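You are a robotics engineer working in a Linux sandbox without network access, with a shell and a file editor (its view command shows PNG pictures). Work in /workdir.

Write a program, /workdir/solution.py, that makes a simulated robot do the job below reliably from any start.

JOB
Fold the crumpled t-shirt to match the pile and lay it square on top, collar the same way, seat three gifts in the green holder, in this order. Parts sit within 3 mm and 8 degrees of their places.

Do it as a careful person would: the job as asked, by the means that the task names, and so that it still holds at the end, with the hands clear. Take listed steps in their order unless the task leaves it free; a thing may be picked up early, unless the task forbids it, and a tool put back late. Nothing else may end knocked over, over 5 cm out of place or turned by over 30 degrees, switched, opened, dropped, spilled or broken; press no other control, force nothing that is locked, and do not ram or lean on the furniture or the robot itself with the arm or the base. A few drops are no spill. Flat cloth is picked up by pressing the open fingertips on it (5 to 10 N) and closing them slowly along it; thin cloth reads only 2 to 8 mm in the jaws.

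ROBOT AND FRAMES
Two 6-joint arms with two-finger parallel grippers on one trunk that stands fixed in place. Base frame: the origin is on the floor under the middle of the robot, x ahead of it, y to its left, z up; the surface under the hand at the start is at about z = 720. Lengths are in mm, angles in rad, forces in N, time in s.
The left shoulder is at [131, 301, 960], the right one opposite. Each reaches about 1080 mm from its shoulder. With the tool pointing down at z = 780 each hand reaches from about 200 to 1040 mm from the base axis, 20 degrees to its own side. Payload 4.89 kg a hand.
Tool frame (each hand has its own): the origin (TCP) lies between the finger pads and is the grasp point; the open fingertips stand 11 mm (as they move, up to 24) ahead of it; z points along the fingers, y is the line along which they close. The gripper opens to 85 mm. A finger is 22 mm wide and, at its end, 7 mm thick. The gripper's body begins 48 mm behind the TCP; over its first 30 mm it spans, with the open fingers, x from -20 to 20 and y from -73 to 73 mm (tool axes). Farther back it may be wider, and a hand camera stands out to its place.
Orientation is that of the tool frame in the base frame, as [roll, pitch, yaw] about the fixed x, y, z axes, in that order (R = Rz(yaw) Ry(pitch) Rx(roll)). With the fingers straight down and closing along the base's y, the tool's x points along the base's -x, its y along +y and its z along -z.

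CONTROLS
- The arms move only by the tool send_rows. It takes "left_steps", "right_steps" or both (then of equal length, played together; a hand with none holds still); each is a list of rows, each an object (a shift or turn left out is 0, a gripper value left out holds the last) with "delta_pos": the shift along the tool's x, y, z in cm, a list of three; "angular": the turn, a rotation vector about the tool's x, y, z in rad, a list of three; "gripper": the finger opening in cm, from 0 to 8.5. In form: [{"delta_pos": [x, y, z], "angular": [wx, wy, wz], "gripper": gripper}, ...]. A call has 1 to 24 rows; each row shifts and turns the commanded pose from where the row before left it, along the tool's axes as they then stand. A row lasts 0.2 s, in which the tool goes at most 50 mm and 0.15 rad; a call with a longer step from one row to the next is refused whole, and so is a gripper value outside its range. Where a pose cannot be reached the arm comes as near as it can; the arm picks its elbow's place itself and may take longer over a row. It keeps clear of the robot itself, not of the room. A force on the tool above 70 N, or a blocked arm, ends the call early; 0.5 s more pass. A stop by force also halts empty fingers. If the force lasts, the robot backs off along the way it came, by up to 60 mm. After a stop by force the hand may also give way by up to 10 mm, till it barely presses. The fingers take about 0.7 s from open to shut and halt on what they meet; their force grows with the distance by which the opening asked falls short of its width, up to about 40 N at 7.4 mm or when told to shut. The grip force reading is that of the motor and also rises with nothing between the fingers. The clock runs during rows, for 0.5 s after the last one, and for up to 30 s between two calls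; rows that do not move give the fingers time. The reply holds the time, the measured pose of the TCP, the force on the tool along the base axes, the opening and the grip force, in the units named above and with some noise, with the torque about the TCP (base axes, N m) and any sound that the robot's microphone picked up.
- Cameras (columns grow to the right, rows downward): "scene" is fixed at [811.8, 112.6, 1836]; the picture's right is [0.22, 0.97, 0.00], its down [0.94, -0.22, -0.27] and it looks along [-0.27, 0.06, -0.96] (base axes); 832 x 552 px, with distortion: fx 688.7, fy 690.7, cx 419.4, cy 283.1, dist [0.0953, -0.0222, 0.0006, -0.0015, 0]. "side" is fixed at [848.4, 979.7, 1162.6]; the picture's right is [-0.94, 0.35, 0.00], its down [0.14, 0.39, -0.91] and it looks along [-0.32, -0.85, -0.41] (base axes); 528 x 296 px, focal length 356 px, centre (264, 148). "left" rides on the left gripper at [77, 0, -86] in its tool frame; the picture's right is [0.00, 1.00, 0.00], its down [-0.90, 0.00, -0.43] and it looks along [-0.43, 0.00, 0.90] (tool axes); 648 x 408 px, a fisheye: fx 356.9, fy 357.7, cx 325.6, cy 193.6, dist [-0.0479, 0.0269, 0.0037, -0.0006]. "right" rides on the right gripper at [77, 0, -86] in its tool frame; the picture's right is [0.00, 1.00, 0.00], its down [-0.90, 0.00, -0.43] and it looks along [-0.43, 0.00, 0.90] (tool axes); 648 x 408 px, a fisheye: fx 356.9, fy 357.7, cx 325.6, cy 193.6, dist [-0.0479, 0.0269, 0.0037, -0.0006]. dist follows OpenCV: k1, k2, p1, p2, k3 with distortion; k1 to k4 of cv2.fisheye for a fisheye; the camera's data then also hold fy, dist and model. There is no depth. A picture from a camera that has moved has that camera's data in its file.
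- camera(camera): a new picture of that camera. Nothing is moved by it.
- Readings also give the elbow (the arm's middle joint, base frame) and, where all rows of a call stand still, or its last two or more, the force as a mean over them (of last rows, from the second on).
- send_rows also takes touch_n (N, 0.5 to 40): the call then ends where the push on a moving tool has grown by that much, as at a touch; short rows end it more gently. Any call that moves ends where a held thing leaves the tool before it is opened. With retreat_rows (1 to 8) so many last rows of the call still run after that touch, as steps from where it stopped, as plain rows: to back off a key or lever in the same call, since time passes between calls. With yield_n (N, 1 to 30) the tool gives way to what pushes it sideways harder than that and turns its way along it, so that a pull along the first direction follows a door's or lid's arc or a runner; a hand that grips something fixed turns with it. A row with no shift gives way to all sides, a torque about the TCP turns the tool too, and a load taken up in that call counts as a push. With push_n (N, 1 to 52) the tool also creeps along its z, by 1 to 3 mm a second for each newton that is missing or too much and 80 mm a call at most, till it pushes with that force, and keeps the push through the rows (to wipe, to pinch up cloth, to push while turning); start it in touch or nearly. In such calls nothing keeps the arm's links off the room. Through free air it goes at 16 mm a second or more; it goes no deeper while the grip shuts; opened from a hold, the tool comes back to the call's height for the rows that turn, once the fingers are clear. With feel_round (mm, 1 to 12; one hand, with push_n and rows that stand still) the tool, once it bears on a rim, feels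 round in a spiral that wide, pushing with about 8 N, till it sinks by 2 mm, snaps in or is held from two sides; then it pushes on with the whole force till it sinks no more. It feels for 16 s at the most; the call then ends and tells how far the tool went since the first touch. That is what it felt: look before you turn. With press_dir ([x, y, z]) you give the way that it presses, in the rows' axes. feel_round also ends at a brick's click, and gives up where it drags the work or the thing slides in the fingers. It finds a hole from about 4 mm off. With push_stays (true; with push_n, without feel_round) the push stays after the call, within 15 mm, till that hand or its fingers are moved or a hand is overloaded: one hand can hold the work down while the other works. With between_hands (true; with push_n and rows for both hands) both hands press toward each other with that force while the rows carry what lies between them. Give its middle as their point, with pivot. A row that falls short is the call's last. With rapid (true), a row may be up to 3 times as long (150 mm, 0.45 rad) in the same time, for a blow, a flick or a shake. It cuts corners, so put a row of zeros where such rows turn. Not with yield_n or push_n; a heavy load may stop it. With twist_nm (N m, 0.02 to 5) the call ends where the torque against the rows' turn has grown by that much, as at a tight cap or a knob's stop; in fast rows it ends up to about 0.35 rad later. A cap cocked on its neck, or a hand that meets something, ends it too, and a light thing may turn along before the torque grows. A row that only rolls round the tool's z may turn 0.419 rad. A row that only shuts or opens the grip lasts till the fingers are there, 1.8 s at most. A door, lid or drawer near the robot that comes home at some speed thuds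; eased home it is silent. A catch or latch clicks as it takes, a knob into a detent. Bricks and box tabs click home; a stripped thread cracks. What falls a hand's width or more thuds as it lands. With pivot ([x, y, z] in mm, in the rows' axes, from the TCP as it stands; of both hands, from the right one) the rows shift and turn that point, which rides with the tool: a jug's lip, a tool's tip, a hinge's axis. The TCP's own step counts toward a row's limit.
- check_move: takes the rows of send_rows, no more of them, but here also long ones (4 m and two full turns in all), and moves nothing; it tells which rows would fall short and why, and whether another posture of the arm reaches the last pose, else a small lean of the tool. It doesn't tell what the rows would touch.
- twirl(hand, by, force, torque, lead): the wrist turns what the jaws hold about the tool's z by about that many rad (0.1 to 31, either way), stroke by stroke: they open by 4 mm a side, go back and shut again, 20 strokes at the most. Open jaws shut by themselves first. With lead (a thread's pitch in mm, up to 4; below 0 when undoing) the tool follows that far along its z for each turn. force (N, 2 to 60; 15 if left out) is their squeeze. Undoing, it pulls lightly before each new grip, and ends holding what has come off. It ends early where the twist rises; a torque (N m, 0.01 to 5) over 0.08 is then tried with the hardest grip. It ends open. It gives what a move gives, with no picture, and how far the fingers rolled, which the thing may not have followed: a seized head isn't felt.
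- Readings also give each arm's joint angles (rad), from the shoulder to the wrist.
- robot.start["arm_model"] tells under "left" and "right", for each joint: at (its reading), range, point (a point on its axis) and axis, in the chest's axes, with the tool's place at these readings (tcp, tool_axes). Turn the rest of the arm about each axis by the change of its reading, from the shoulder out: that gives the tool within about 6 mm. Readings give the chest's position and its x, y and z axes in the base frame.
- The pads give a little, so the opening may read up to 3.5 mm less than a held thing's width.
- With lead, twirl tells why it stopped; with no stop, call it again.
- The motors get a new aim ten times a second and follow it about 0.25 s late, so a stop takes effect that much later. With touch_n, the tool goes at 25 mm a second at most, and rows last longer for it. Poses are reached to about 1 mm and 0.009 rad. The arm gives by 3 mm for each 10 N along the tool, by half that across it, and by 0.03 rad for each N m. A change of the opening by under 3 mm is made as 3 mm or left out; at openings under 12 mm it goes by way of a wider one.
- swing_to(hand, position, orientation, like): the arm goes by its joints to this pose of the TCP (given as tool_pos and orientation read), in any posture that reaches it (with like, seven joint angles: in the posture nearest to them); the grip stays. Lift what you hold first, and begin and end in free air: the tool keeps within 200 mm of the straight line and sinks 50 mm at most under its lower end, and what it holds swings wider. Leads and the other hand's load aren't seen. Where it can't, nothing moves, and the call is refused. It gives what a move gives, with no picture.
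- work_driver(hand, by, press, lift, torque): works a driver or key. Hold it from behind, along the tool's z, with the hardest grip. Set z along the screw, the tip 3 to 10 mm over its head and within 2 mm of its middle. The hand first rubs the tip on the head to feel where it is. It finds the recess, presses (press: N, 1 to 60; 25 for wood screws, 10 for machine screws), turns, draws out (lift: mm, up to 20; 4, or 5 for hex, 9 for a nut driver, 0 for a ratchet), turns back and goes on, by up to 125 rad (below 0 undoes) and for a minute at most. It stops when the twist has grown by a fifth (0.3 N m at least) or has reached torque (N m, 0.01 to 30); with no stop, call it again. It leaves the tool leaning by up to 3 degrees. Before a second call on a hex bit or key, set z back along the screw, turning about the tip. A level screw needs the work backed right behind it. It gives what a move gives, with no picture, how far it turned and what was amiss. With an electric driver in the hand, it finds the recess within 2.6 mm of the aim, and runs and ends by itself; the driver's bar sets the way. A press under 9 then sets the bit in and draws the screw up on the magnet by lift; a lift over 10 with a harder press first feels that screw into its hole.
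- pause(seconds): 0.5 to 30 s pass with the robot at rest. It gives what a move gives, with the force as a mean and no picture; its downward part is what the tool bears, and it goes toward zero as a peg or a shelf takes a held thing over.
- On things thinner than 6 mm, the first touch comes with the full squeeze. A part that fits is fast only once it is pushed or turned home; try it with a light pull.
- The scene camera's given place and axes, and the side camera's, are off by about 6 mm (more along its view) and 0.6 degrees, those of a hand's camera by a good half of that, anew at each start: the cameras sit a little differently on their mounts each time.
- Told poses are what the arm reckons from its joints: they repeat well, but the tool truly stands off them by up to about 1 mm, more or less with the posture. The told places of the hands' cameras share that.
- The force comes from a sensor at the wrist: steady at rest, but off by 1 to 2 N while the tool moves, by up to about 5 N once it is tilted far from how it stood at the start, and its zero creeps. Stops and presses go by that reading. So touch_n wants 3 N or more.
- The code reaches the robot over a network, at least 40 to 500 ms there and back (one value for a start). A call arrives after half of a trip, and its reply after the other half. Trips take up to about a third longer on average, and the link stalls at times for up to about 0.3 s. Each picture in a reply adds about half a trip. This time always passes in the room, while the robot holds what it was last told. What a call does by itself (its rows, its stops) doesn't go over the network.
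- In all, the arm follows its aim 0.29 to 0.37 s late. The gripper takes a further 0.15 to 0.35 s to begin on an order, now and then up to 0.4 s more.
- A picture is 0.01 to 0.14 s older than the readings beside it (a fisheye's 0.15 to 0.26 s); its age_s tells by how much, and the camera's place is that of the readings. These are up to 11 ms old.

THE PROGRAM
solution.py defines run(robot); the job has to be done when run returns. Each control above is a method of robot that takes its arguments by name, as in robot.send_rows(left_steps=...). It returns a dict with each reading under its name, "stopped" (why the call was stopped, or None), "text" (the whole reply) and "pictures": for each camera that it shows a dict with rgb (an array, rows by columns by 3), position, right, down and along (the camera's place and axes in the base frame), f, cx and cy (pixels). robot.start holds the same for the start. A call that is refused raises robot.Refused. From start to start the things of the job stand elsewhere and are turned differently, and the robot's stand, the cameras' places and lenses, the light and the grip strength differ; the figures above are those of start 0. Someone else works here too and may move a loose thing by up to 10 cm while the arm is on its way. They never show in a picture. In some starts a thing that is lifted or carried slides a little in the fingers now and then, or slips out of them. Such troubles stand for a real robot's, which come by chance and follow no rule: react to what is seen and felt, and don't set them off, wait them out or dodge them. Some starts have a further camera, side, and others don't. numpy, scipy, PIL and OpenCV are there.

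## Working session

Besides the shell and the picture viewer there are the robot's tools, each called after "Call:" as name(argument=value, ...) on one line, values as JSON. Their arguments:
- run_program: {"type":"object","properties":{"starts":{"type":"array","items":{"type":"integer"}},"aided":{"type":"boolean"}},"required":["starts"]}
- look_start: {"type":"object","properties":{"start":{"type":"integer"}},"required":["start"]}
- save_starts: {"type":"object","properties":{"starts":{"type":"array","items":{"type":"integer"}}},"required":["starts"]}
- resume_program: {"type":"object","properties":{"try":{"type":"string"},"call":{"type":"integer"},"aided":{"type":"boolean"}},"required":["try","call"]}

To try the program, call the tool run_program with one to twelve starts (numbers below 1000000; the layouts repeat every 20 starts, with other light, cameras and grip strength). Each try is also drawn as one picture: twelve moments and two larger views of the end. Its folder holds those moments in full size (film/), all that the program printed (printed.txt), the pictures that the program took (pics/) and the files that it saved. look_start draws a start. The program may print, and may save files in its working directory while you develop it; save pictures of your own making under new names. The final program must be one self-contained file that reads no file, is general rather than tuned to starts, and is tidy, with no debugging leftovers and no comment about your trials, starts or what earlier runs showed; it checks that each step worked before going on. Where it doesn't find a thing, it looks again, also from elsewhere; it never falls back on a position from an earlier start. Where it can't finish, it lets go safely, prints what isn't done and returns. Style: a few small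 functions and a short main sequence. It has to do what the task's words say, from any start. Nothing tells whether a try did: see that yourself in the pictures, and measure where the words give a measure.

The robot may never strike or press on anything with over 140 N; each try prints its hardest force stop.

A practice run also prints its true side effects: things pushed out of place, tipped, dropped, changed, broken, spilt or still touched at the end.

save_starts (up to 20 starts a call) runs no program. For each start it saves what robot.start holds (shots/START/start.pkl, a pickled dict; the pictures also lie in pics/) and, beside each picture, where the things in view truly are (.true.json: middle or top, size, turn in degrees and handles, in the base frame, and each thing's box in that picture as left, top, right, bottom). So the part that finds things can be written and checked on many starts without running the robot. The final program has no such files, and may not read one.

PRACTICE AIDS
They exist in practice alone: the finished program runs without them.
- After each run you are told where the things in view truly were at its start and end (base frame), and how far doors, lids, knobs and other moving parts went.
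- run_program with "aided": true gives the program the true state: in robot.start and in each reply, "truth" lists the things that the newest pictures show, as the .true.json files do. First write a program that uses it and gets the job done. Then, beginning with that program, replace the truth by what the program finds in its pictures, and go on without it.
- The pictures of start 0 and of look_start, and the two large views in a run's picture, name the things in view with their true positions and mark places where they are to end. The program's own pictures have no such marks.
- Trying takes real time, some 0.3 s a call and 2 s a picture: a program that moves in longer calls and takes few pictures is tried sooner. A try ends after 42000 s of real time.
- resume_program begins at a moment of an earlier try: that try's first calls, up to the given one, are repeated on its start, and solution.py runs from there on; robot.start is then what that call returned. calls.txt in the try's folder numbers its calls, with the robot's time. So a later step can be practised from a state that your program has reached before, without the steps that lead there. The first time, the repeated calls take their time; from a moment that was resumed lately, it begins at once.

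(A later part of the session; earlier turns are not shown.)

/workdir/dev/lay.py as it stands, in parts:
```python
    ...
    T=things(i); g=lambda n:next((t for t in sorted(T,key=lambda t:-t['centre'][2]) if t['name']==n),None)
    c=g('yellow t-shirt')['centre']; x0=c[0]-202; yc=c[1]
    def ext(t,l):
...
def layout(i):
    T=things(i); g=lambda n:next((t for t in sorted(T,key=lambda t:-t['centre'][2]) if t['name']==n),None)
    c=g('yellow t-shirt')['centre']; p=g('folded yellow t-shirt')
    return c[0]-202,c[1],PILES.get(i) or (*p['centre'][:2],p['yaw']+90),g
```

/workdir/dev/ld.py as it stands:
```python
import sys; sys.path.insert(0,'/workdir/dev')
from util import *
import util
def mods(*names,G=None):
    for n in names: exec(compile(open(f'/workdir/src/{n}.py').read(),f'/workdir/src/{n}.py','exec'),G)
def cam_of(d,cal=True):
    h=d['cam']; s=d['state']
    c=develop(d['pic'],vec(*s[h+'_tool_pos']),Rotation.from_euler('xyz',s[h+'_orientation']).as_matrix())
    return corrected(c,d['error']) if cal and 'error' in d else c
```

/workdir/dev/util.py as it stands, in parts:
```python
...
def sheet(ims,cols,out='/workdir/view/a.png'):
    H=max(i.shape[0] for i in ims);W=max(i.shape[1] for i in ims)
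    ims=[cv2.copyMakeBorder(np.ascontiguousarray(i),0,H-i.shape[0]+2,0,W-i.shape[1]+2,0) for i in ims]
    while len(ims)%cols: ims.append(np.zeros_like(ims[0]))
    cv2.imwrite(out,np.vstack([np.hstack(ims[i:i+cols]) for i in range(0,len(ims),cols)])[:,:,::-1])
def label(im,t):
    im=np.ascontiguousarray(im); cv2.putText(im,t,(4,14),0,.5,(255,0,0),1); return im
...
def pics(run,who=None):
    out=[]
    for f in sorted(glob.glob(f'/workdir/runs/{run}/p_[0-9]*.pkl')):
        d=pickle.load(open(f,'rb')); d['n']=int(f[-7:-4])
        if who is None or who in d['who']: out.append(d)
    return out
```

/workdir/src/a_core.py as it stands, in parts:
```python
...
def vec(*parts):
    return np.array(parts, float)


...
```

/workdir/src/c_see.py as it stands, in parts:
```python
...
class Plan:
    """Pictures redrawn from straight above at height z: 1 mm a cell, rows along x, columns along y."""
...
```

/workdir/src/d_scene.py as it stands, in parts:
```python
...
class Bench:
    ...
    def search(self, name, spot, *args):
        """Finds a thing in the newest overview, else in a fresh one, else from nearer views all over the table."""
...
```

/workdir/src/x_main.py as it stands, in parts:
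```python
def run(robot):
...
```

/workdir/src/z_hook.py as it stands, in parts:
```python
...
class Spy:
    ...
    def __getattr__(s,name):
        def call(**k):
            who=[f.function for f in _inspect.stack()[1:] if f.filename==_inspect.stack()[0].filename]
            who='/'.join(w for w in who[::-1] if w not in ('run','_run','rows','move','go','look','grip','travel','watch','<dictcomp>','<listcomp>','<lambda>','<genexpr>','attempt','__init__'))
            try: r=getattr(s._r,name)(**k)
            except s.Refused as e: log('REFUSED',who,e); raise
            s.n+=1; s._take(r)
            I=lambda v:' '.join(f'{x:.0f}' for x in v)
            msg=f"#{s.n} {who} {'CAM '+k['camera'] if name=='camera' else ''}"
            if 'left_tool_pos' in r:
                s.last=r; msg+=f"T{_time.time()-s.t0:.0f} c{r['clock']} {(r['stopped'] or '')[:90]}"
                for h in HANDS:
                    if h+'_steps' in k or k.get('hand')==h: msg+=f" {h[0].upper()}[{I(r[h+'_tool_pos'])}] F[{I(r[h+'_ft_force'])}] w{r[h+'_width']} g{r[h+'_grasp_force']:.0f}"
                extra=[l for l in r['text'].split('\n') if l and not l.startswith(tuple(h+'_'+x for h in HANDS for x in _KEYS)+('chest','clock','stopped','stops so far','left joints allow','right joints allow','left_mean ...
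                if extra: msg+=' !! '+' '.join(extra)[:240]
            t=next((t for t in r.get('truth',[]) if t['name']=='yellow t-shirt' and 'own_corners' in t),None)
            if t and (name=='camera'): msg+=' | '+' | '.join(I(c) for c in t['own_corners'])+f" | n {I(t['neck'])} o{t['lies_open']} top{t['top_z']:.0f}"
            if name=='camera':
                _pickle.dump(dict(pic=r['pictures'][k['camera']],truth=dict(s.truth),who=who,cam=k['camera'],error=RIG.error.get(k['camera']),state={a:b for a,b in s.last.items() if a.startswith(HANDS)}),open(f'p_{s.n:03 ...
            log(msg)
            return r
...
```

```bash
cd /workdir; for s in 60 61 63 66 71 74 77 82 105 107 113 118; do echo "== $s"; grep -v '^#' runs/010_start$s/log.txt | grep -v '^gift' | cut -c1-150 | uniq -c | head -24; done
```

```text
== 60
      1 start 60 Fri Jan  1 09:43:53 2027
      1 mid 124.8 front 537.0 pile [ 815.7 -235.5    0. ] 1.8 SHOULDER 365
      4 FAILED: the fingers did not catch the cloth
      3 hem [929.5 116.5   0. ] -1.3 307.1 over 2.9 fill 1.0
      1 hem [981.5 124.    0. ] -0.2 290.0 over 5.0 fill 1.0
      1 body [758.2 123.6   0. ] 0.1 446.6 290.0 fill 1.0 logo 0
      1 hem [981.5 124.    0. ] -0.2 290.0 over 5.0 fill 1.0
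      1 body [758.2 123.6   0. ] 0.1 446.6 290.0 fill 1.0 logo 0
      1 FAILED: a motion was stopped: fell short
      1 FAILED: a motion was stopped: stopped in row 6 (left hand): the held thing left the tool; the commanded pose is now the measured one
      1 FAILED: the toothbrush case is not in its pocket
      1 FAILED: the toothpaste is not in its pocket
      1 FAILED: the sticker roll is not in its pocket
      1 end Fri Jan  1 10:21:41 2027
== 61
      1 start 61 Fri Jan  1 09:44:54 2027
      1 mid -63.8 front 434.0 pile [ 692.7 -421.9    0. ] 5.4 SHOULDER 365
      6 FAILED: the fingers did not catch the cloth
      1 FAILED: the shirt could not be opened out
      1 FAILED: the toothbrush case is not in its pocket
      1 FAILED: a motion was stopped: stopped in row 5 (left hand): the held thing left the tool; the commanded pose is now the measured one
      1 FAILED: the toothpaste is not in its pocket
      1 FAILED: the sticker roll is not in its pocket
      1 end Fri Jan  1 10:14:57 2027
== 63
      1 start 63 Fri Jan  1 09:44:54 2027
      1 mid 44.2 front 487.0 pile [ 811.  -290.6    0. ] 1.8 SHOULDER 365
      4 FAILED: the fingers did not catch the cloth
      1 FAILED: a motion was stopped: fell short
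      1 FAILED: a motion was stopped: stopped in row 1 (left hand): the arm was blocked (hand on the other arm); the commanded pose is now the measured one
      2 FAILED: a motion was stopped: fell short
      1 Traceback (most recent call last):
      1   File "solution.py", line 802, in open_out
      1     cloth = lay_out(bench, take_ends(bench, side))
      1                            ~~~~~~~~~^^^^^^^^^^^^^
      1   File "solution.py", line 729, in take_ends
      1     cloth = survey(bench)
      1   File "solution.py", line 659, in survey
      1     cams = bench.rig.watch(poses)
      1   File "solution.py", line 159, in watch
      1     self.travel(poses, speed=600, grip=85)
      1     ~~~~~~~~~~~^^^^^^^^^^^^^^^^^^^^^^^^^^^
      1   File "solution.py", line 155, in travel
      1     self.go({h: [raised(self.pose(h)), raised(goal), goal] for h, goal in goals.items()}, rest=3, **options)
      1     ~~~~~~~^^^^^^^^^^^^^^^^^^^^^^^^^^^^^^^^^^^^^^^^^^^^^^^^^^^^^^^^^^^^^^^^^^^^^^^^^^^^^^^^^^^^^^^^^^^^^^^^^
      1   File "solution.py", line 149, in go
      1     raise Failed(f'a motion was stopped: {stopped}')
      1 <run_path>.Failed: a motion was stopped: stopped in row 1 (left hand): the arm was blocked (hand on the other arm); the commanded pose is now the meas
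      1 
== 66
      1 start 66 Fri Jan  1 09:43:54 2027
      1 mid 81.6 front 532.0 pile [ 845.1 -256.1    0. ] 18.4 SHOULDER 365
      5 FAILED: the fingers did not catch the cloth
      1 FAILED: a motion was stopped: fell short
      1 FAILED: the shirt could not be opened out
      1 FAILED: the toothbrush case is not in its pocket
      1 FAILED: the toothpaste is not in its pocket
      1 FAILED: the sticker roll is not in its pocket
      1 end Fri Jan  1 10:17:25 2027
== 71
      1 start 71 Fri Jan  1 09:43:52 2027
      1 mid -80.8 front 537.0 pile [ 785.  -445.1    0. ] 1.8 SHOULDER 365
      6 FAILED: the fingers did not catch the cloth
      1 FAILED: the shirt could not be opened out
      1 FAILED: the toothbrush case is not in its pocket
      1 FAILED: the toothpaste is not in its pocket
      1 FAILED: the sticker roll is not in its pocket
      1 end Fri Jan  1 10:14:21 2027
== 74
      1 start 74 Fri Jan  1 09:44:51 2027
      1 mid 163.8 front 481.0 pile [ 802.2 -155.4    0. ] -0.7 SHOULDER 365
      5 FAILED: the fingers did not catch the cloth
      3 hem [841.  104.5   0. ] -9.9 301.5 over 7.2 fill 1.0
      1 hem [925.5 169.5   0. ] -1.0 281.0 over 2.9 fill 1.0
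      1 body [702.5 165.9   0. ] 0.9 445.8 281.0 fill 1.0 logo 0
      1 hem [925.5 169.5   0. ] -1.0 281.0 over 2.9 fill 1.0
      1 body [702.5 165.9   0. ] 0.9 445.8 281.0 fill 1.0 logo 0
      1 over {'left': 1, 'right': -1}
      1 packet [597.3 165.6   0. ] -2.2 229.8 184.1 0.9
      1 short [-2, -5]
      1 FAILED: the toothbrush case is not in its pocket
      1 FAILED: the toothpaste is not in its pocket
      1 FAILED: the sticker roll is not in its pocket
      1 end Fri Jan  1 10:27:22 2027
== 77
      1 start 77 Fri Jan  1 09:43:53 2027
      1 mid -83.9 front 438.0 pile [ 754.9 -453.6    0. ] -2.0 SHOULDER 365
      6 FAILED: the fingers did not catch the cloth
      1 FAILED: the shirt could not be opened out
      1 FAILED: the toothbrush case is not in its pocket
      1 FAILED: the toothpaste is not in its pocket
      1 FAILED: the sticker roll is not in its pocket
      1 end Fri Jan  1 10:14:23 2027
== 82
      1 start 82 Fri Jan  1 09:43:47 2027
      1 mid 14.6 front 482.0 pile [ 763.9 -326.9    0. ] 13.0 SHOULDER 365
      6 FAILED: the fingers did not catch the cloth
      1 FAILED: the shirt could not be opened out
      1 FAILED: the toothbrush case is not in its pocket
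      1 FAILED: the toothpaste is not in its pocket
      1 FAILED: the sticker roll is not in its pocket
      1 end Fri Jan  1 10:15:08 2027
== 105
      1 start 105 Fri Jan  1 09:43:50 2027
      1 mid 131.6 front 432.0 pile [ 799.7 -224.6    0. ] 1.8 SHOULDER 300
      4 FAILED: the fingers did not catch the cloth
      1 FAILED: a motion was stopped: fell short
      1 FAILED: the shirt could not be opened out
      1 FAILED: the toothbrush case was not gripped
      1 FAILED: the toothbrush case is not in its pocket
      1 FAILED: the toothpaste is not in its pocket
      1 FAILED: the sticker roll is not in its pocket
      1 end Fri Jan  1 10:17:37 2027
== 107
      1 start 107 Fri Jan  1 09:44:54 2027
      1 mid -3.1 front 528.0 pile [ 851.5 -355.     0. ] 9.6 SHOULDER 300
      1 FAILED: the fingers did not catch the cloth
      3 hem [864.  -84.5   0. ] -13.8 301.7 over 9.0 fill 1.0
      1 hem [970.   -7.5   0. ] -1.6 281.1 over 7.5 fill 1.0
      1 body [749.   -6.7   0. ] -0.2 441.8 281.1 fill 1.0 logo 0
      1 hem [970.   -7.5   0. ] -1.6 281.1 over 7.5 fill 1.0
      1 body [749.   -6.7   0. ] -0.2 441.8 281.1 fill 1.0 logo 0
      1 over {'left': 7, 'right': -1}
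      1 packet [655.2   1.1   0. ] -3.3 232.0 185.1 0.9
      1 short [37, -1]
      1 FAILED: the toothbrush case is not in its pocket
      1 FAILED: the toothpaste is not in its pocket
      1 FAILED: the sticker roll is not in its pocket
      1 end Fri Jan  1 10:22:49 2027
== 113
      1 start 113 Fri Jan  1 09:44:48 2027
      1 mid 68.3 front 535.0 pile [ 797.8 -280.7    0. ] 20.1 SHOULDER 300
      5 FAILED: the fingers did not catch the cloth
      1 hem [777.5   2.5   0. ] -2.9 293.4 over 48.7 fill 1.0
      2 hem [919.5  37.5   0. ] -6.9 309.2 over 11.2 fill 1.0
      1 hem [978.5  67.    0. ] -0.2 302.0 over 8.9 fill 1.0
      1 body [759.2  67.3   0. ] -0.1 438.6 302.0 fill 1.0 logo 0
      1 hem [978.5  67.    0. ] -0.2 302.0 over 8.9 fill 1.0
      1 body [759.2  67.3   0. ] -0.1 438.6 302.0 fill 1.0 logo 0
      1 over {'left': -5, 'right': 3}
      1 packet [659.   65.5   0. ] -0.0 218.0 185.0 0.9
      1 short [0, -1]
      1 FAILED: the toothbrush case is not in its pocket
      1 FAILED: a motion was stopped: stopped in row 10 (left hand): the held thing left the tool; the commanded pose is now the measured one
      1 FAILED: a motion was stopped: stopped in row 7 (left hand): the held thing left the tool; the commanded pose is now the measured one
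      1 FAILED: a motion was stopped: stopped in row 6 (left hand): the held thing left the tool; the commanded pose is now the measured one
      1 FAILED: the toothpaste is not in its pocket
      1 FAILED: the sticker roll is not in its pocket
      1 end Fri Jan  1 10:29:32 2027
== 118
      1 start 118 Fri Jan  1 09:44:54 2027
      1 mid 80.5 front 534.0 pile [ 824.5 -282.3    0. ] 6.6 SHOULDER 300
      6 FAILED: the fingers did not catch the cloth
      1 FAILED: the shirt could not be opened out
      1 FAILED: the toothbrush case is not in its pocket
      1 FAILED: the toothpaste is not in its pocket
      1 FAILED: the sticker roll is not in its pocket
      1 end Fri Jan  1 10:15:33 2027
```

```bash
cd /workdir; grep -n 'pinch\|FAILED' runs/010_start61/log.txt | head -14 | cut -c1-330; echo; grep  'pinch\|FAILED\|carry\|release' runs/010_start107/log.txt | head -70 | cut -c1-250 | sed 's/shirt_job\///; s/open_out\///'
```

```text
36:#34 shirt_job/open_out/take_ends/pinch T103 c62.1  L[606 13 779] F[0 -1 -0] w31.7 g0
37:#35 shirt_job/open_out/take_ends/pinch T158 c64.6  L[606 11 749] F[-0 -0 5] w31.7 g0
38:#36 shirt_job/open_out/take_ends/pinch T231 c66.7  L[611 -4 749] F[-0 2 8] w0.0 g28
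39:FAILED: the fingers did not catch the cloth
46:#43 shirt_job/open_out/take_ends/pinch T390 c83.2  L[609 -2 779] F[0 0 0] w31.7 g0
47:#44 shirt_job/open_out/take_ends/pinch T450 c85.8  L[610 -2 749] F[-0 -0 4] w31.7 g0
48:#45 shirt_job/open_out/take_ends/pinch T523 c87.9  L[615 -17 749] F[-1 2 7] w0.0 g28
49:FAILED: the fingers did not catch the cloth
56:#52 shirt_job/open_out/take_ends/pinch T723 c104.6  L[615 -15 778] F[0 -0 -0] w32.0 g0
57:#53 shirt_job/open_out/take_ends/pinch T813 c107.1  L[614 -16 749] F[0 1 4] w32.0 g0
58:#54 shirt_job/open_out/take_ends/pinch T901 c109.2  L[621 -30 749] F[-1 2 8] w0.0 g27
59:FAILED: the fingers did not catch the cloth
66:#61 shirt_job/open_out/take_ends/pinch T1047 c126.2  L[628 -26 778] F[0 0 -1] w32.0 g0
67:#62 shirt_job/open_out/take_ends/pinch T1081 c128.7  L[629 -27 751] F[-1 0 7] w32.3 g0

#34 take_ends/pinch T93 c48.2  L[704 63 779] F[-0 -0 0] w32.0 g0
#35 take_ends/pinch T152 c50.4  L[706 61 750] F[-2 -0 6] w32.0 g1
#36 take_ends/pinch T228 c52.2  L[711 46 749] F[-1 2 8] w0.0 g34
FAILED: the fingers did not catch the cloth
#43 take_ends/pinch T430 c66.7  L[710 55 780] F[-0 -0 0] w32.5 g0
#44 take_ends/pinch T487 c69.0  L[709 54 749] F[-1 -1 6] w32.5 g1
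#45 take_ends/pinch T556 c70.7  L[715 40 750] F[-1 1 6] w1.6 g42
#46 take_ends/carry T642 c73.7  L[788 -132 1322] F[0 1 1] w1.2 g43
#47 take_ends/carry T726 c76.9  L[645 182 1052] F[0 -1 0] w1.2 g42
#50 take_ends/pinch T855 c82.7  R[771 -85 779] F[-0 -0 0] w31.6 g0
#51 take_ends/pinch T909 c85.0  R[772 -85 747] F[0 0 1] w31.6 g0
#52 take_ends/pinch T959 c86.7  R[773 -69 746] F[-0 -2 8] w2.8 g42
#53 lay_out/carry T1028 c89.8  L[911 200 1155] F[-0 0 0] w1.2 g42 R[911 -205 1152] F[-1 -0 0] w2.8 g42
#54 lay_out/carry T1083 c93.8  L[585 168 763] F[-0 0 0] w1.2 g42 R[583 -176 763] F[0 -0 1] w2.8 g41
#55 lay_out/release T1101 c95.2  L[585 168 763] F[-0 0 0] w18.4 g0 R[584 -176 764] F[0 -0 0] w17.6 g0
#56 lay_out/release T1117 c96.7  L[584 186 823] F[-1 -1 -0] w30.4 g0 R[583 -194 824] F[0 0 -0] w30.0 g0
#60 lay_by_hem/pinch T1123 c103.0  L[882 56 779] F[-1 -0 0] w32.0 g0 R[814 -216 779] F[0 -0 0] w32.5 g0
#61 lay_by_hem/pinch T1137 c105.2  L[882 56 747] F[0 -0 1] w32.0 g0 R[815 -217 747] F[0 -0 1] w32.5 g0
#62 lay_by_hem/pinch T1184 c108.1  L[879 41 746] F[1 2 8] w2.4 g42 R[819 -202 747] F[0 0 7] w2.8 g42
#63 lay_by_hem/carry T1235 c111.3  L[489 130 1190] F[0 -1 -0] w2.4 g42 R[488 -139 1190] F[0 0 0] w2.4 g41
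#64 lay_by_hem/carry T1294 c116.1  L[953 132 757] F[-0 -0 0] w2.4 g42 R[952 -140 756] F[-1 0 0] w2.4 g42
#65 lay_by_hem/release T1306 c117.4  L[953 132 757] F[-0 0 1] w18.4 g0 R[952 -140 756] F[-0 0 0] w18.4 g0
#66 lay_by_hem/release T1315 c119.0  L[953 150 818] F[0 -0 -1] w30.4 g0 R[952 -158 816] F[-0 -0 -0] w30.4 g0
#70 fold_side/fold/pinch T1321 c125.2  L[946 126 780] F[-0 0 1] w31.6 g0 R[671 169 778] F[0 -0 0] w32.0 g0
#71 fold_side/fold/pinch T1334 c127.4  L[946 127 748] F[0 -1 1] w31.6 g0 R[671 170 748] F[0 0 3] w32.0 g0
#72 fold_side/fold/pinch T1361 c129.1  L[947 111 747] F[0 2 7] w3.2 g42 R[671 155 748] F[0 1 6] w4.0 g42
#73 fold_side/fold/carry T1400 c131.5  L[944 55 755] F[-0 0 1] w3.2 g42 R[671 12 755] F[1 1 2] w4.0 g42
#74 fold_side/fold/release T1423 c132.8  L[944 55 755] F[-0 0 1] w18.0 g0 R[671 12 755] F[0 1 0] w18.0 g0
#75 fold_side/fold/release T1439 c134.4  L[941 39 815] F[0 -0 -0] w30.0 g0 R[671 -7 814] F[0 0 0] w30.0 g0
#79 fold_side/fold/pinch T1446 c140.3  L[670 -191 779] F[1 -0 0] w31.6 g0 R[946 -139 780] F[-0 -0 1] w31.6 g0
#80 fold_side/fold/pinch T1457 c142.5  L[670 -192 748] F[0 -1 1] w31.6 g0 R[946 -140 748] F[-0 -0 1] w31.6 g0
#81 fold_side/fold/pinch T1479 c144.2  L[670 -178 747] F[-0 -2 8] w2.8 g42 R[947 -125 746] F[-0 -2 7] w3.2 g42
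#82 fold_side/fold/carry T1521 c146.8  L[670 -14 754] F[0 -1 1] w2.8 g42 R[944 -71 755] F[-0 -0 1] w3.2 g42
#83 fold_side/fold/release T1540 c148.2  L[670 -14 754] F[0 -1 1] w18.0 g0 R[944 -71 756] F[-0 -0 0] w18.0 g0
#84 fold_side/fold/release T1558 c149.7  L[670 4 815] F[0 -1 -1] w30.0 g0 R[940 -55 816] F[-0 -0 0] w30.0 g0
#88 fold_half/fold/pinch T1565 c155.5  L[958 69 781] F[0 -0 1] w31.6 g0 R[960 -84 781] F[-1 0 -0] w32.5 g0
#89 fold_half/fold/pinch T1579 c157.7  L[957 69 750] F[0 0 3] w31.6 g0 R[960 -84 750] F[-1 -0 1] w32.5 g0
#90 fold_half/fold/pinch T1600 c159.4  L[942 64 750] F[2 0 6] w1.6 g41 R[946 -79 750] F[1 -1 6] w4.0 g42
#91 fold_half/fold/carry T1645 c164.0  L[585 59 766] F[0 1 0] w1.6 g42 R[580 -69 764] F[-0 -1 2] w3.6 g41
#92 fold_half/fold/release T1657 c165.4  L[585 59 766] F[0 1 0] w17.6 g0 R[580 -69 764] F[-1 -1 1] w17.6 g0
#93 fold_half/fold/release T1669 c166.9  L[566 59 826] F[-0 -0 -0] w30.4 g0 R[562 -68 824] F[-1 -1 -0] w29.6 g0
#103 stack/pinch T1684 c179.9  L[755 71 781] F[0 -0 0] w42.0 g0 R[746 -80 782] F[0 -0 0] w42.0 g0
#104 stack/pinch T1700 c182.1  L[756 71 751] F[-0 -1 5] w42.4 g0 R[746 -79 751] F[-1 0 5] w42.4 g1
#105 stack/pinch T1731 c184.6  L[737 72 752] F[2 -0 7] w5.6 g40 R[727 -78 753] F[2 0 10] w7.6 g42
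#106 stack/carry T1789 c189.4  L[910 -238 1014] F[3 -6 1] w5.2 g38 R[972 -401 1028] F[-3 6 2] w7.2 g42
#107 stack/carry T1849 c194.0  L[747 -296 810] F[1 0 4] w4.8 g36 R[770 -441 809] F[0 -0 3] w7.2 g42
#108 stack/release T1868 c195.5  L[747 -296 809] F[0 0 1] w24.0 g0 R[769 -441 808] F[-0 -0 1] w24.0 g0
#109 stack/release T1881 c197.1  L[729 -299 869] F[0 0 0] w36.0 g0 R[751 -444 868] F[-0 -1 0] w36.0 g0
FAILED: the toothbrush case is not in its pocket
FAILED: the toothpaste is not in its pocket
FAILED: the sticker roll is not in its pocket
```

```bash
cd /workdir; grep -n 'seat\|^gift' runs/010_start74/log.txt | head -42 | cut -c1-290 | sed 's/ | [0-9].*//'
```

```text
166:#149 seat/overview T2202 c275.2  L[711 439 1293] F[1 0 -1] w85.0 g0 R[709 -437 1294] F[-0 1 -0] w84.6 g0
167:#150 seat/overview CAM left
168:#151 seat/overview CAM right
169:#152 seat/find_pocket/from_above T2205 c278.2  L[824 475 930] F[1 -1 -0] w85.0 g0
170:#153 seat/find_pocket/from_above CAM left
171:#154 seat/find_gift/park T2207 c280.9  R[481 -480 1080] F[0 0 0] w84.6 g0
172:#155 seat/find_gift/measure/from_above T2209 c283.2  L[580 528 883] F[2 0 1] w85.0 g0
173:#156 seat/find_gift/measure/from_above CAM left
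174:gift toothbrush case [540.  488.6   0. ] 133.5 143.8 22.0 True 728.0 | pocket [800.1 471.6   0. ] {'name': 'toothbrush case', 'centre': [541.0, 488.0, 739.0], 'size': [150.0, 24.0, 22.0], 'yaw': 134.0, 'tilt': 0, 'foot_top_z': [728.0, 750.0]}
175:#157 seat/take T2212 c286.6  L[540 488 794] F[1 0 -0] w39.8 g0
176:#158 seat/take T2213 c288.9  L[540 489 760] F[0 0 0] w39.8 g0
177:#159 seat/take T2215 c291.0  L[540 489 760] F[1 0 0] w24.2 g26
178:#160 seat/set_down/lower T2218 c294.4  L[651 224 771] F[2 -0 -1] w24.2 g26
179:#161 seat/set_down/lower T2220 c296.8 stopped in row 9 (left hand): the force on the tool changed by as much as was asked; the c L[651 224 752] F[0 0 0] w24.2 g27
180:#162 seat/set_down/let_go T2221 c298.1  L[651 224 752] F[1 0 0] w37.8 g0
181:#163 seat/set_down/let_go T2222 c299.8  L[651 224 818] F[0 -0 -0] w37.8 g0
182:#164 seat/overview T2223 c302.5  L[707 437 1294] F[1 -1 0] w85.0 g0 R[710 -437 1293] F[-0 0 -0] w84.6 g0
183:#165 seat/overview CAM left
184:#166 seat/overview CAM right
185:#167 seat/find_pocket/from_above T2226 c305.4  L[826 471 930] F[1 -0 -0] w85.0 g0
186:#168 seat/find_pocket/from_above CAM left
187:#169 seat/find_gift/park T2229 c308.2  R[482 -480 1080] F[-0 1 -0] w84.6 g0
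188:#170 seat/find_gift/measure/from_above T2230 c310.5  L[706 264 884] F[1 0 -0] w85.0 g0
189:#171 seat/find_gift/measure/from_above CAM left
190:#172 seat/find_gift/measure/from_above T2232 c312.2  L[704 225 884] F[1 0 -0] w85.0 g0
191:#173 seat/find_gift/measure/from_above CAM left
192:gift toothbrush case [650.6 223.5   0. ] 89.9 140.7 22.6 True 720.0 | pocket [800.1 471.5   0. ] {'name': 'toothbrush case', 'centre': [651.0, 223.0, 731.0], 'size': [150.0, 24.0, 22.0], 'yaw': 90.0, 'tilt': 0, 'foot_top_z': [720.0, 742.0]}
193:#174 seat/take T2235 c315.5  L[651 223 793] F[1 0 0] w40.2 g0
194:#175 seat/take T2237 c318.1  L[651 224 754] F[0 -0 0] w40.2 g0
195:#176 seat/take T2238 c319.6  L[651 224 754] F[0 -0 -0] w24.2 g30
196:#177 seat/set_down/lower T2240 c322.1  L[752 232 771] F[-0 0 0] w24.2 g30
197:#178 seat/set_down/lower T2242 c324.6 stopped in row 9 (left hand): the force on the tool changed by as much as was asked; the c L[753 233 753] F[1 0 1] w24.2 g29
198:#179 seat/set_down/let_go T2243 c325.9  L[753 233 753] F[1 -0 0] w37.8 g0
199:#180 seat/set_down/let_go T2244 c327.6  L[753 233 818] F[1 -0 -1] w37.8 g0
200:#181 seat/overview T2246 c330.3  L[710 439 1293] F[1 -1 -0] w85.0 g0 R[710 -437 1293] F[-0 1 -0] w84.6 g0
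201:#182 seat/overview CAM left
202:#183 seat/overview CAM right
203:#184 seat/find_pocket/from_above T2249 c333.2  L[826 471 930] F[1 -0 0] w85.0 g0
204:#185 seat/find_pocket/from_above CAM left
205:#186 seat/find_gift/park T2252 c336.0  R[482 -481 1080] F[0 1 -0] w84.6 g0
206:#187 seat/find_gift/measure/from_above T2253 c338.1  L[805 240 884] F[1 -0 -1] w85.0 g0
207:#188 seat/find_gift/measure/from_above CAM left
```

```bash
cd /workdir; cat > dev/cl.py <<'E'
exec(open('/workdir/dev/ld.py').read()); mods('a_core','b_rig','c_see','d_scene','e_gifts','f_cloth',G=globals())
import lay,re
log=lambda *a:None
def rgbplan(cams,centre,half,z):
    p=Plan([{**c,'tint':c['rgb'].astype(np.float32)} for c in cams],centre,half,z); return p,np.ascontiguousarray(np.uint8(p.tint))
def px(plan,p): return tuple(int(v) for v in (np.array(p)-plan.origin)[1::-1])
def groups(run,who='survey'):
    out=[]
    for d in pics(run,who):
        if out and out[-1][-1]['n']==d['n']-1: out[-1].append(d)
        else: out.append([d])
    return out
def info(run):
    m=re.search(r'^mid (\S+) front (\S+)',open(f'/workdir/runs/{run}/log.txt').read(),re.M); return float(m[2]),float(m[1])
def tile(ds,centre,half,size,z=724,name='',marks=()):
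    plan,im=rgbplan([cam_of(d) for d in ds],centre,half,z); k=size/(2*half)
    im=np.ascontiguousarray(cv2.resize(im[::-1,::-1],(size,size),interpolation=cv2.INTER_AREA))
    P=lambda p:tuple(int((2*half-v)*k) for v in px(plan,p))
    t=ds[-1]['truth'].get('yellow t-shirt')
    if t and 'own_corners' in t:
        for c,p in zip('0123n',t['own_corners']+[t['neck']]): x,y=P(p); cv2.circle(im,(x,y),2,(255,0,0),-1); cv2.putText(im,c,(x+2,y-2),0,.4,(255,0,0),1)
    for a,b in marks: cv2.line(im,P(a),P(b),(0,0,255),1)
    return label(im,name or f"{ds[0]['n']} {ds[0]['who'].split('/')[-2]}")
def story(run,size=300,skip=0):
    f,m=info(run); return [tile(g,vec(f+240,m),300,size,name=f"{run[9:]} #{g[0]['n']} {g[0]['who'].split('/')[-2]}") for g in groups(run)[skip:]]
E
cat > /tmp/v.py <<'E'
exec(open('/workdir/dev/cl.py').read())
ims=[]
for s,sk in ((60,4),(74,5),(107,1),(113,5)):
    st=story(f'010_start{s}',230,sk); print(len(st)); st=st[:9]; ims+=st+[np.zeros_like(st[0])]*(9-len(st))
sheet(ims,9)
ims=[]
for g in groups('010_start61')[:4]: ims.append(tile(g,vec(640,-50),110,400))
for s in (74,107,113):
    d=pics(f'010_start{s}','shirt_job/from_above')[-1]; ims.append(tile([d],vec(*lay.layout(s%20)[2][:2]),170,400,z=775))
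sheet(ims,4,'/workdir/view/b.png')
E
python /tmp/v.py
```

```text
4
8
8
9
```

View /workdir/view/a.png

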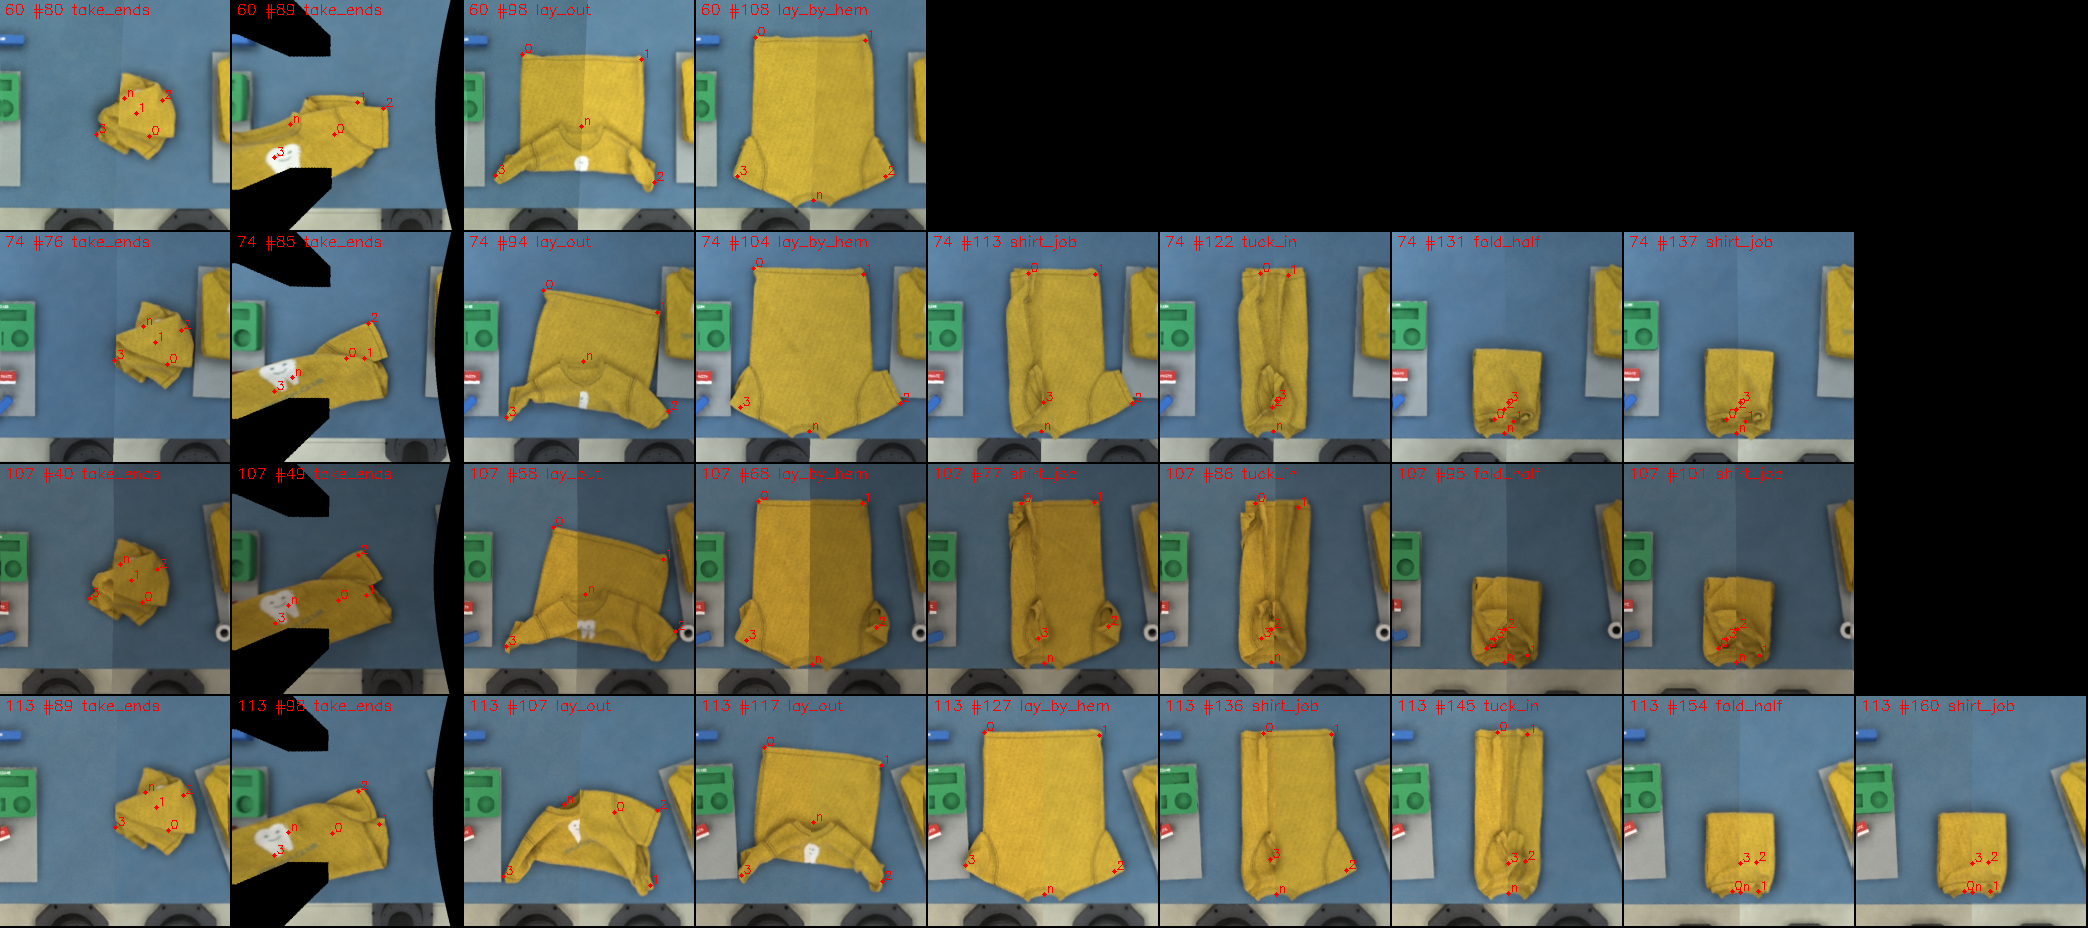

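View /workdir/view/b.png

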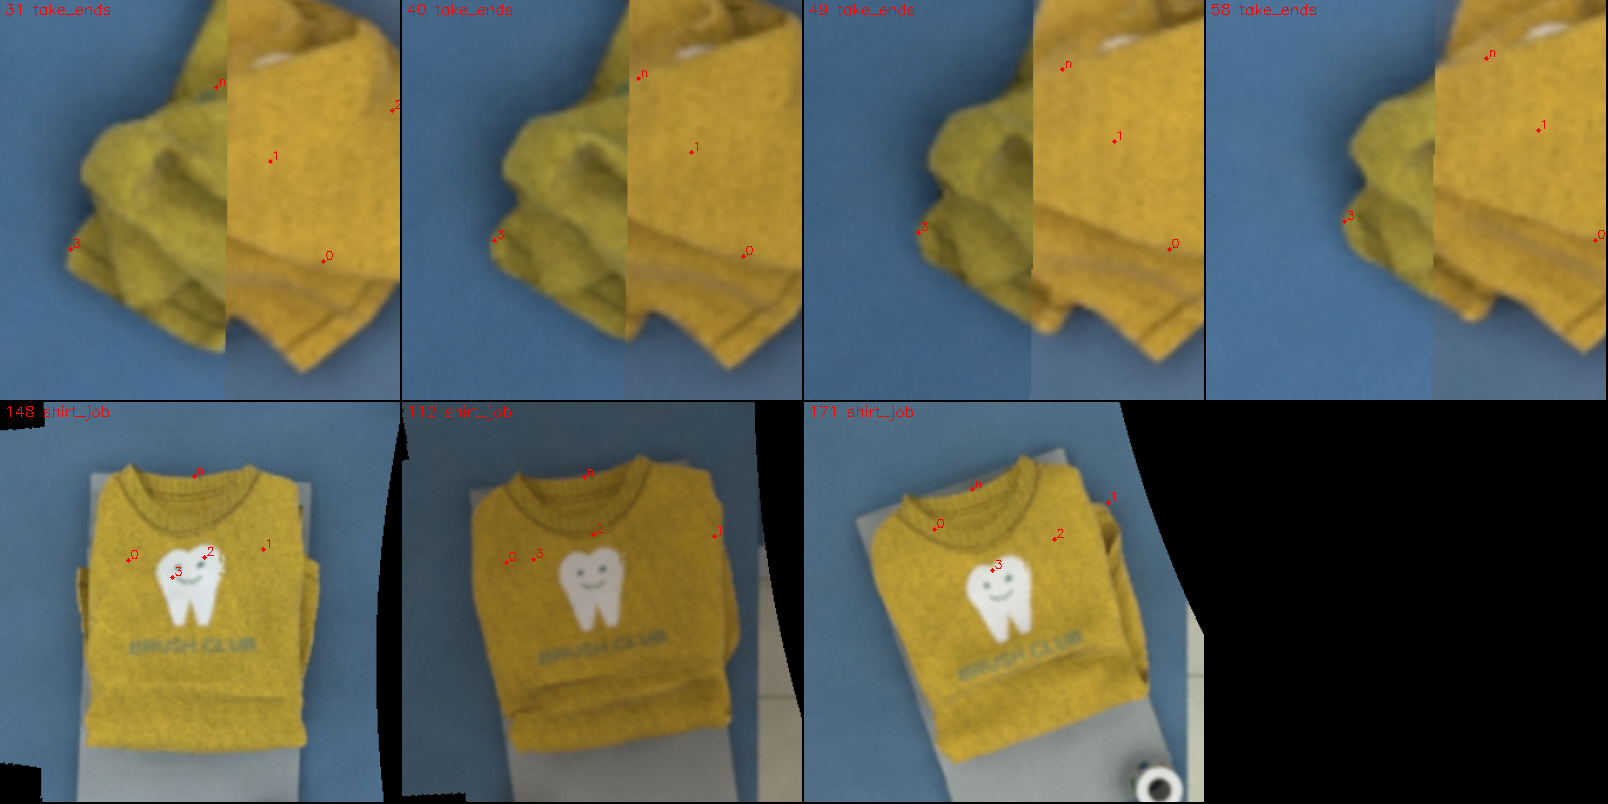

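```bash
cd /workdir; for s in 74 107 113; do grep 'CAM' runs/010_start$s/log.txt | grep 'shirt_job' | tail -9 | awk 'NR==1||NR==9' | cut -c1-200; grep stack runs/010_start$s/log.txt | cut -c1-200; done; ls runs/010_start74/film; grep -B3 -A3 'fell short' runs/010_start60/log.txt | cut -c1-400;  grep -B2 -A1 'fell short\|blocked' runs/010_start63/log.txt | head -20 | cut -c1-400; for s in 66 105; do grep -B2 'fell short' runs/010_start$s/log.txt | cut -c1-400; done
```

```text
#114 shirt_job/survey CAM right | 913 201 735 | 910 26 728 | 574 -69 726 | 576 163 736 | n 500 168 722 o0.74 top753
#148 shirt_job/from_above CAM right | 841 -96 777 | 851 -211 779 | 844 -161 779 | 827 -134 791 | n 913 -152 771 o0.3 top806
#139 shirt_job/stack/pinch T2019 c251.8  L[701 237 781] F[1 0 -0] w42.5 g0 R[693 86 781] F[-0 1 -0] w42.1 g0
#140 shirt_job/stack/pinch T2033 c253.9  L[701 237 750] F[0 -0 3] w42.5 g0 R[695 86 751] F[-1 0 3] w42.1 g1
#141 shirt_job/stack/pinch T2061 c256.2  L[680 238 751] F[3 0 8] w6.6 g45 R[675 88 753] F[-1 1 10] w5.9 g44
#142 shirt_job/stack/carry T2118 c260.9  L[906 -83 1028] F[1 -0 -0] w6.2 g44 R[910 -228 1028] F[-0 1 -0] w5.9 g45
#143 shirt_job/stack/carry T2166 c264.6  L[709 -85 809] F[1 -1 3] w6.2 g45 R[706 -226 809] F[0 0 2] w5.9 g45
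#144 shirt_job/stack/release T2183 c265.9  L[709 -84 808] F[0 0 0] w23.8 g0 R[706 -226 808] F[-0 0 0] w24.2 g0
#145 shirt_job/stack/release T2196 c267.4  L[690 -84 868] F[1 0 -0] w36.3 g0 R[688 -226 868] F[-0 0 -0] w35.9 g0
#78 shirt_job/survey CAM right | 965 53 743 | 967 -138 722 | 643 -174 745 | 612 8 739 | n 547 -6 722 o0.7 top754
#112 shirt_job/from_above CAM right | 888 -276 771 | 910 -453 776 | 911 -350 777 | 890 -299 771 | n 960 -342 771 o0.31 top807
#103 shirt_job/stack/pinch T1684 c179.9  L[755 71 781] F[0 -0 0] w42.0 g0 R[746 -80 782] F[0 -0 0] w42.0 g0
#104 shirt_job/stack/pinch T1700 c182.1  L[756 71 751] F[-0 -1 5] w42.4 g0 R[746 -79 751] F[-1 0 5] w42.4 g1
#105 shirt_job/stack/pinch T1731 c184.6  L[737 72 752] F[2 -0 7] w5.6 g40 R[727 -78 753] F[2 0 10] w7.6 g42
#106 shirt_job/stack/carry T1789 c189.4  L[910 -238 1014] F[3 -6 1] w5.2 g38 R[972 -401 1028] F[-3 6 2] w7.2 g42
#107 shirt_job/stack/carry T1849 c194.0  L[747 -296 810] F[1 0 4] w4.8 g36 R[770 -441 809] F[0 -0 3] w7.2 g42
#108 shirt_job/stack/release T1868 c195.5  L[747 -296 809] F[0 0 1] w24.0 g0 R[769 -441 808] F[-0 -0 1] w24.0 g0
#109 shirt_job/stack/release T1881 c197.1  L[729 -299 869] F[0 0 0] w36.0 g0 R[751 -444 868] F[-0 -1 0] w36.0 g0
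#137 shirt_job/survey CAM right | 978 99 736 | 974 -79 722 | 619 -119 722 | 649 81 752 | n 558 65 722 o0.73 top764
#171 shirt_job/from_above CAM right | 863 -222 780 | 886 -370 726 | 854 -324 784 | 828 -271 783 | n 897 -254 771 o0.3 top804
#162 shirt_job/stack/pinch T2136 c338.3  L[755 140 781] F[0 0 1] w42.5 g0 R[753 -12 781] F[-1 -0 -0] w41.6 g0
#163 shirt_job/stack/pinch T2151 c340.7  L[755 139 751] F[1 -1 4] w42.5 g0 R[753 -12 751] F[-0 -0 2] w41.6 g1
#164 shirt_job/stack/pinch T2181 c343.3  L[734 139 752] F[3 -1 8] w6.8 g46 R[734 -11 751] F[2 1 8] w6.5 g45
#165 shirt_job/stack/carry T2241 c348.0  L[864 -172 1030] F[1 -0 0] w6.5 g46 R[918 -308 1030] F[-0 1 -1] w5.9 g46
#166 shirt_job/stack/carry T2291 c352.1  L[692 -242 810] F[2 0 2] w6.5 g46 R[738 -377 810] F[2 1 2] w5.9 g46
#167 shirt_job/stack/release T2315 c353.8  L[692 -242 808] F[0 -0 1] w24.5 g0 R[738 -377 808] F[1 0 0] w23.9 g0
#168 shirt_job/stack/release T2331 c355.6  L[676 -249 869] F[1 -0 0] w36.4 g0 R[721 -384 868] F[1 0 -1] w36.0 g0
00_0s.png
01_33s.png
02_57s.png
03_93s.png
04_117s.png
05_167s.png
06_209s.png
07_297s.png
08_371s.png
09_512s.png
10_603s.png
11_704s.png
hem [981.5 124.    0. ] -0.2 290.0 over 5.0 fill 1.0
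body [758.2 123.6   0. ] 0.1 446.6 290.0 fill 1.0 logo 0
#110 shirt_job/fold_side/fold/pinch T1869 c210.3  L[938 265 866] F[0 -0 0] w32.5 g0 R[628 277 858] F[0 0 0] w32.5 g0 !! left hand out of reach, approached as far as the arm can: row 6 (row 6: the arm would meet the other arm; short by 52.0 mm and 0.192 rad) right hand out of reach, approached as far as the arm can: row 6 (row 6: the arm would meet the other 
FAILED: a motion was stopped: fell short
#111 drop_in_lane T1870 c212.0  L[938 265 866] F[0 0 0] w29.1 g0 R[628 277 858] F[1 0 0] w29.1 g0
#112 drop_in_lane/park T1872 c215.2  L[537 480 1078] F[0 -0 0] w29.1 g0 R[539 -480 1080] F[1 1 1] w29.1 g0
#113 seat/overview T1873 c217.6  L[709 438 1294] F[0 -0 -0] w84.8 g0 R[710 -438 1294] F[1 1 -0] w85.2 g0
#92 shirt_job/open_out/take_ends/pinch T1376 c167.6  R[642 158 746] F[1 -2 7] w2.4 g37
#93 shirt_job/open_out/lay_out/carry T1391 c168.7  L[606 230 1054] F[-0 -1 -1] w1.4 g36 R[641 158 794] F[0 -1 0] w2.4 g37 !! right hand out of reach, approached as far as the arm can: row 2 (row 2: the arm would meet the other arm; short by 15.0 mm and 0.0 rad)
FAILED: a motion was stopped: fell short
#94 shirt_job/open_out/drop_in_lane T1401 c169.7  L[606 230 1064] F[-0 -0 -1] w1.4 g36 R[641 159 795] F[-0 -1 0] w2.4 g37 !! right hand out of reach, approached as far as the arm can: row 1 (row 1: the arm would meet the other arm; short by 24.0 mm and 0.017 rad)
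#95 shirt_job/open_out/drop_in_lane T1421 c171.2  L[605 231 1064] F[-4 4 -1] w39.4 g0 R[641 157 795] F[1 -1 0] w40.5 g0 !! the right wrist leant on something, up to 8 N
#96 shirt_job/open_out/take_ends/survey T1427 c172.8 stopped in row 1 (left hand): the arm was blocked (hand on the other arm); the commanded p L[605 233 1063] F[0 -1 -0] w60.5 g0 R[641 157 794] F[1 -1 0] w43.5 g0 !! right hand out of reach, approached as far as the arm can: row 1 (row 1: the arm would meet the other arm; short by 37.0 mm and 0.0 rad) the right wrist leant on something, up to 9 N
FAILED: a motion was stopped: stopped in row 1 (left hand): the arm was blocked (hand on the other arm); the commanded pose is now the measured one
#97 shirt_job/open_out/drop_in_lane T1429 c174.5  L[605 232 1063] F[-1 -1 -1] w29.9 g0 R[641 158 795] F[0 -1 1] w30.3 g0 !! the right wrist leant on something, up to 8 N
#98 shirt_job/open_out/drop_in_lane/park T1429 c175.5  L[605 232 1063] F[-0 -0 -0] w29.9 g0 R[640 158 796] F[1 -1 0] w30.3 g0 !! right hand out of reach, approached as far as the arm can: row 1 (row 1: the arm would meet the other arm; short by 34.0 mm and 0.0 rad)
FAILED: a motion was stopped: fell short
#99 drop_in_lane T1430 c176.4  L[605 232 1063] F[-0 -0 -0] w29.9 g0 R[640 158 796] F[0 -1 0] w30.3 g0
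#100 drop_in_lane/park T1431 c177.3  L[605 232 1063] F[-0 -0 -0] w29.9 g0 R[640 158 796] F[1 -1 0] w30.3 g0 !! right hand out of reach, approached as far as the arm can: row 1 (row 1: the arm would meet the other arm; short by 36.0 mm and 0.0 rad)
FAILED: a motion was stopped: fell short
Traceback (most recent call last):
--
  File "solution.py", line 149, in go
    raise Failed(f'a motion was stopped: {stopped}')
<run_path>.Failed: a motion was stopped: stopped in row 1 (left hand): the arm was blocked (hand on the other arm); the commanded pose is now the measured one

--
#91 shirt_job/open_out/take_ends/survey CAM right | 634 253 822 | 666 292 756 | 703 203 723 | 580 300 815 | n 716 306 775 o0.14 top1037
#92 shirt_job/open_out/take_ends/pinch T1554 c183.6  R[703 192 832] F[-0 -1 -0] w31.7 g0 !! right hand out of reach, approached as far as the arm can: row 6 (row 6: the arm would meet the other arm; short by 22.0 mm and 0.087 rad)
FAILED: a motion was stopped: fell short
#79 shirt_job/open_out/take_ends/pinch T1522 c157.3  R[613 259 746] F[-0 -2 7] w1.7 g41
#80 shirt_job/open_out/lay_out/carry T1558 c159.8  L[548 318 1055] F[1 -0 -0] w1.7 g41 R[612 258 840] F[-0 -0 -1] w1.7 g41 !! right hand out of reach, approached as far as the arm can: row 3 (row 3: the arm would meet the other arm; short by 38.0 mm and 0.07 rad)
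FAILED: a motion was stopped: fell short
```

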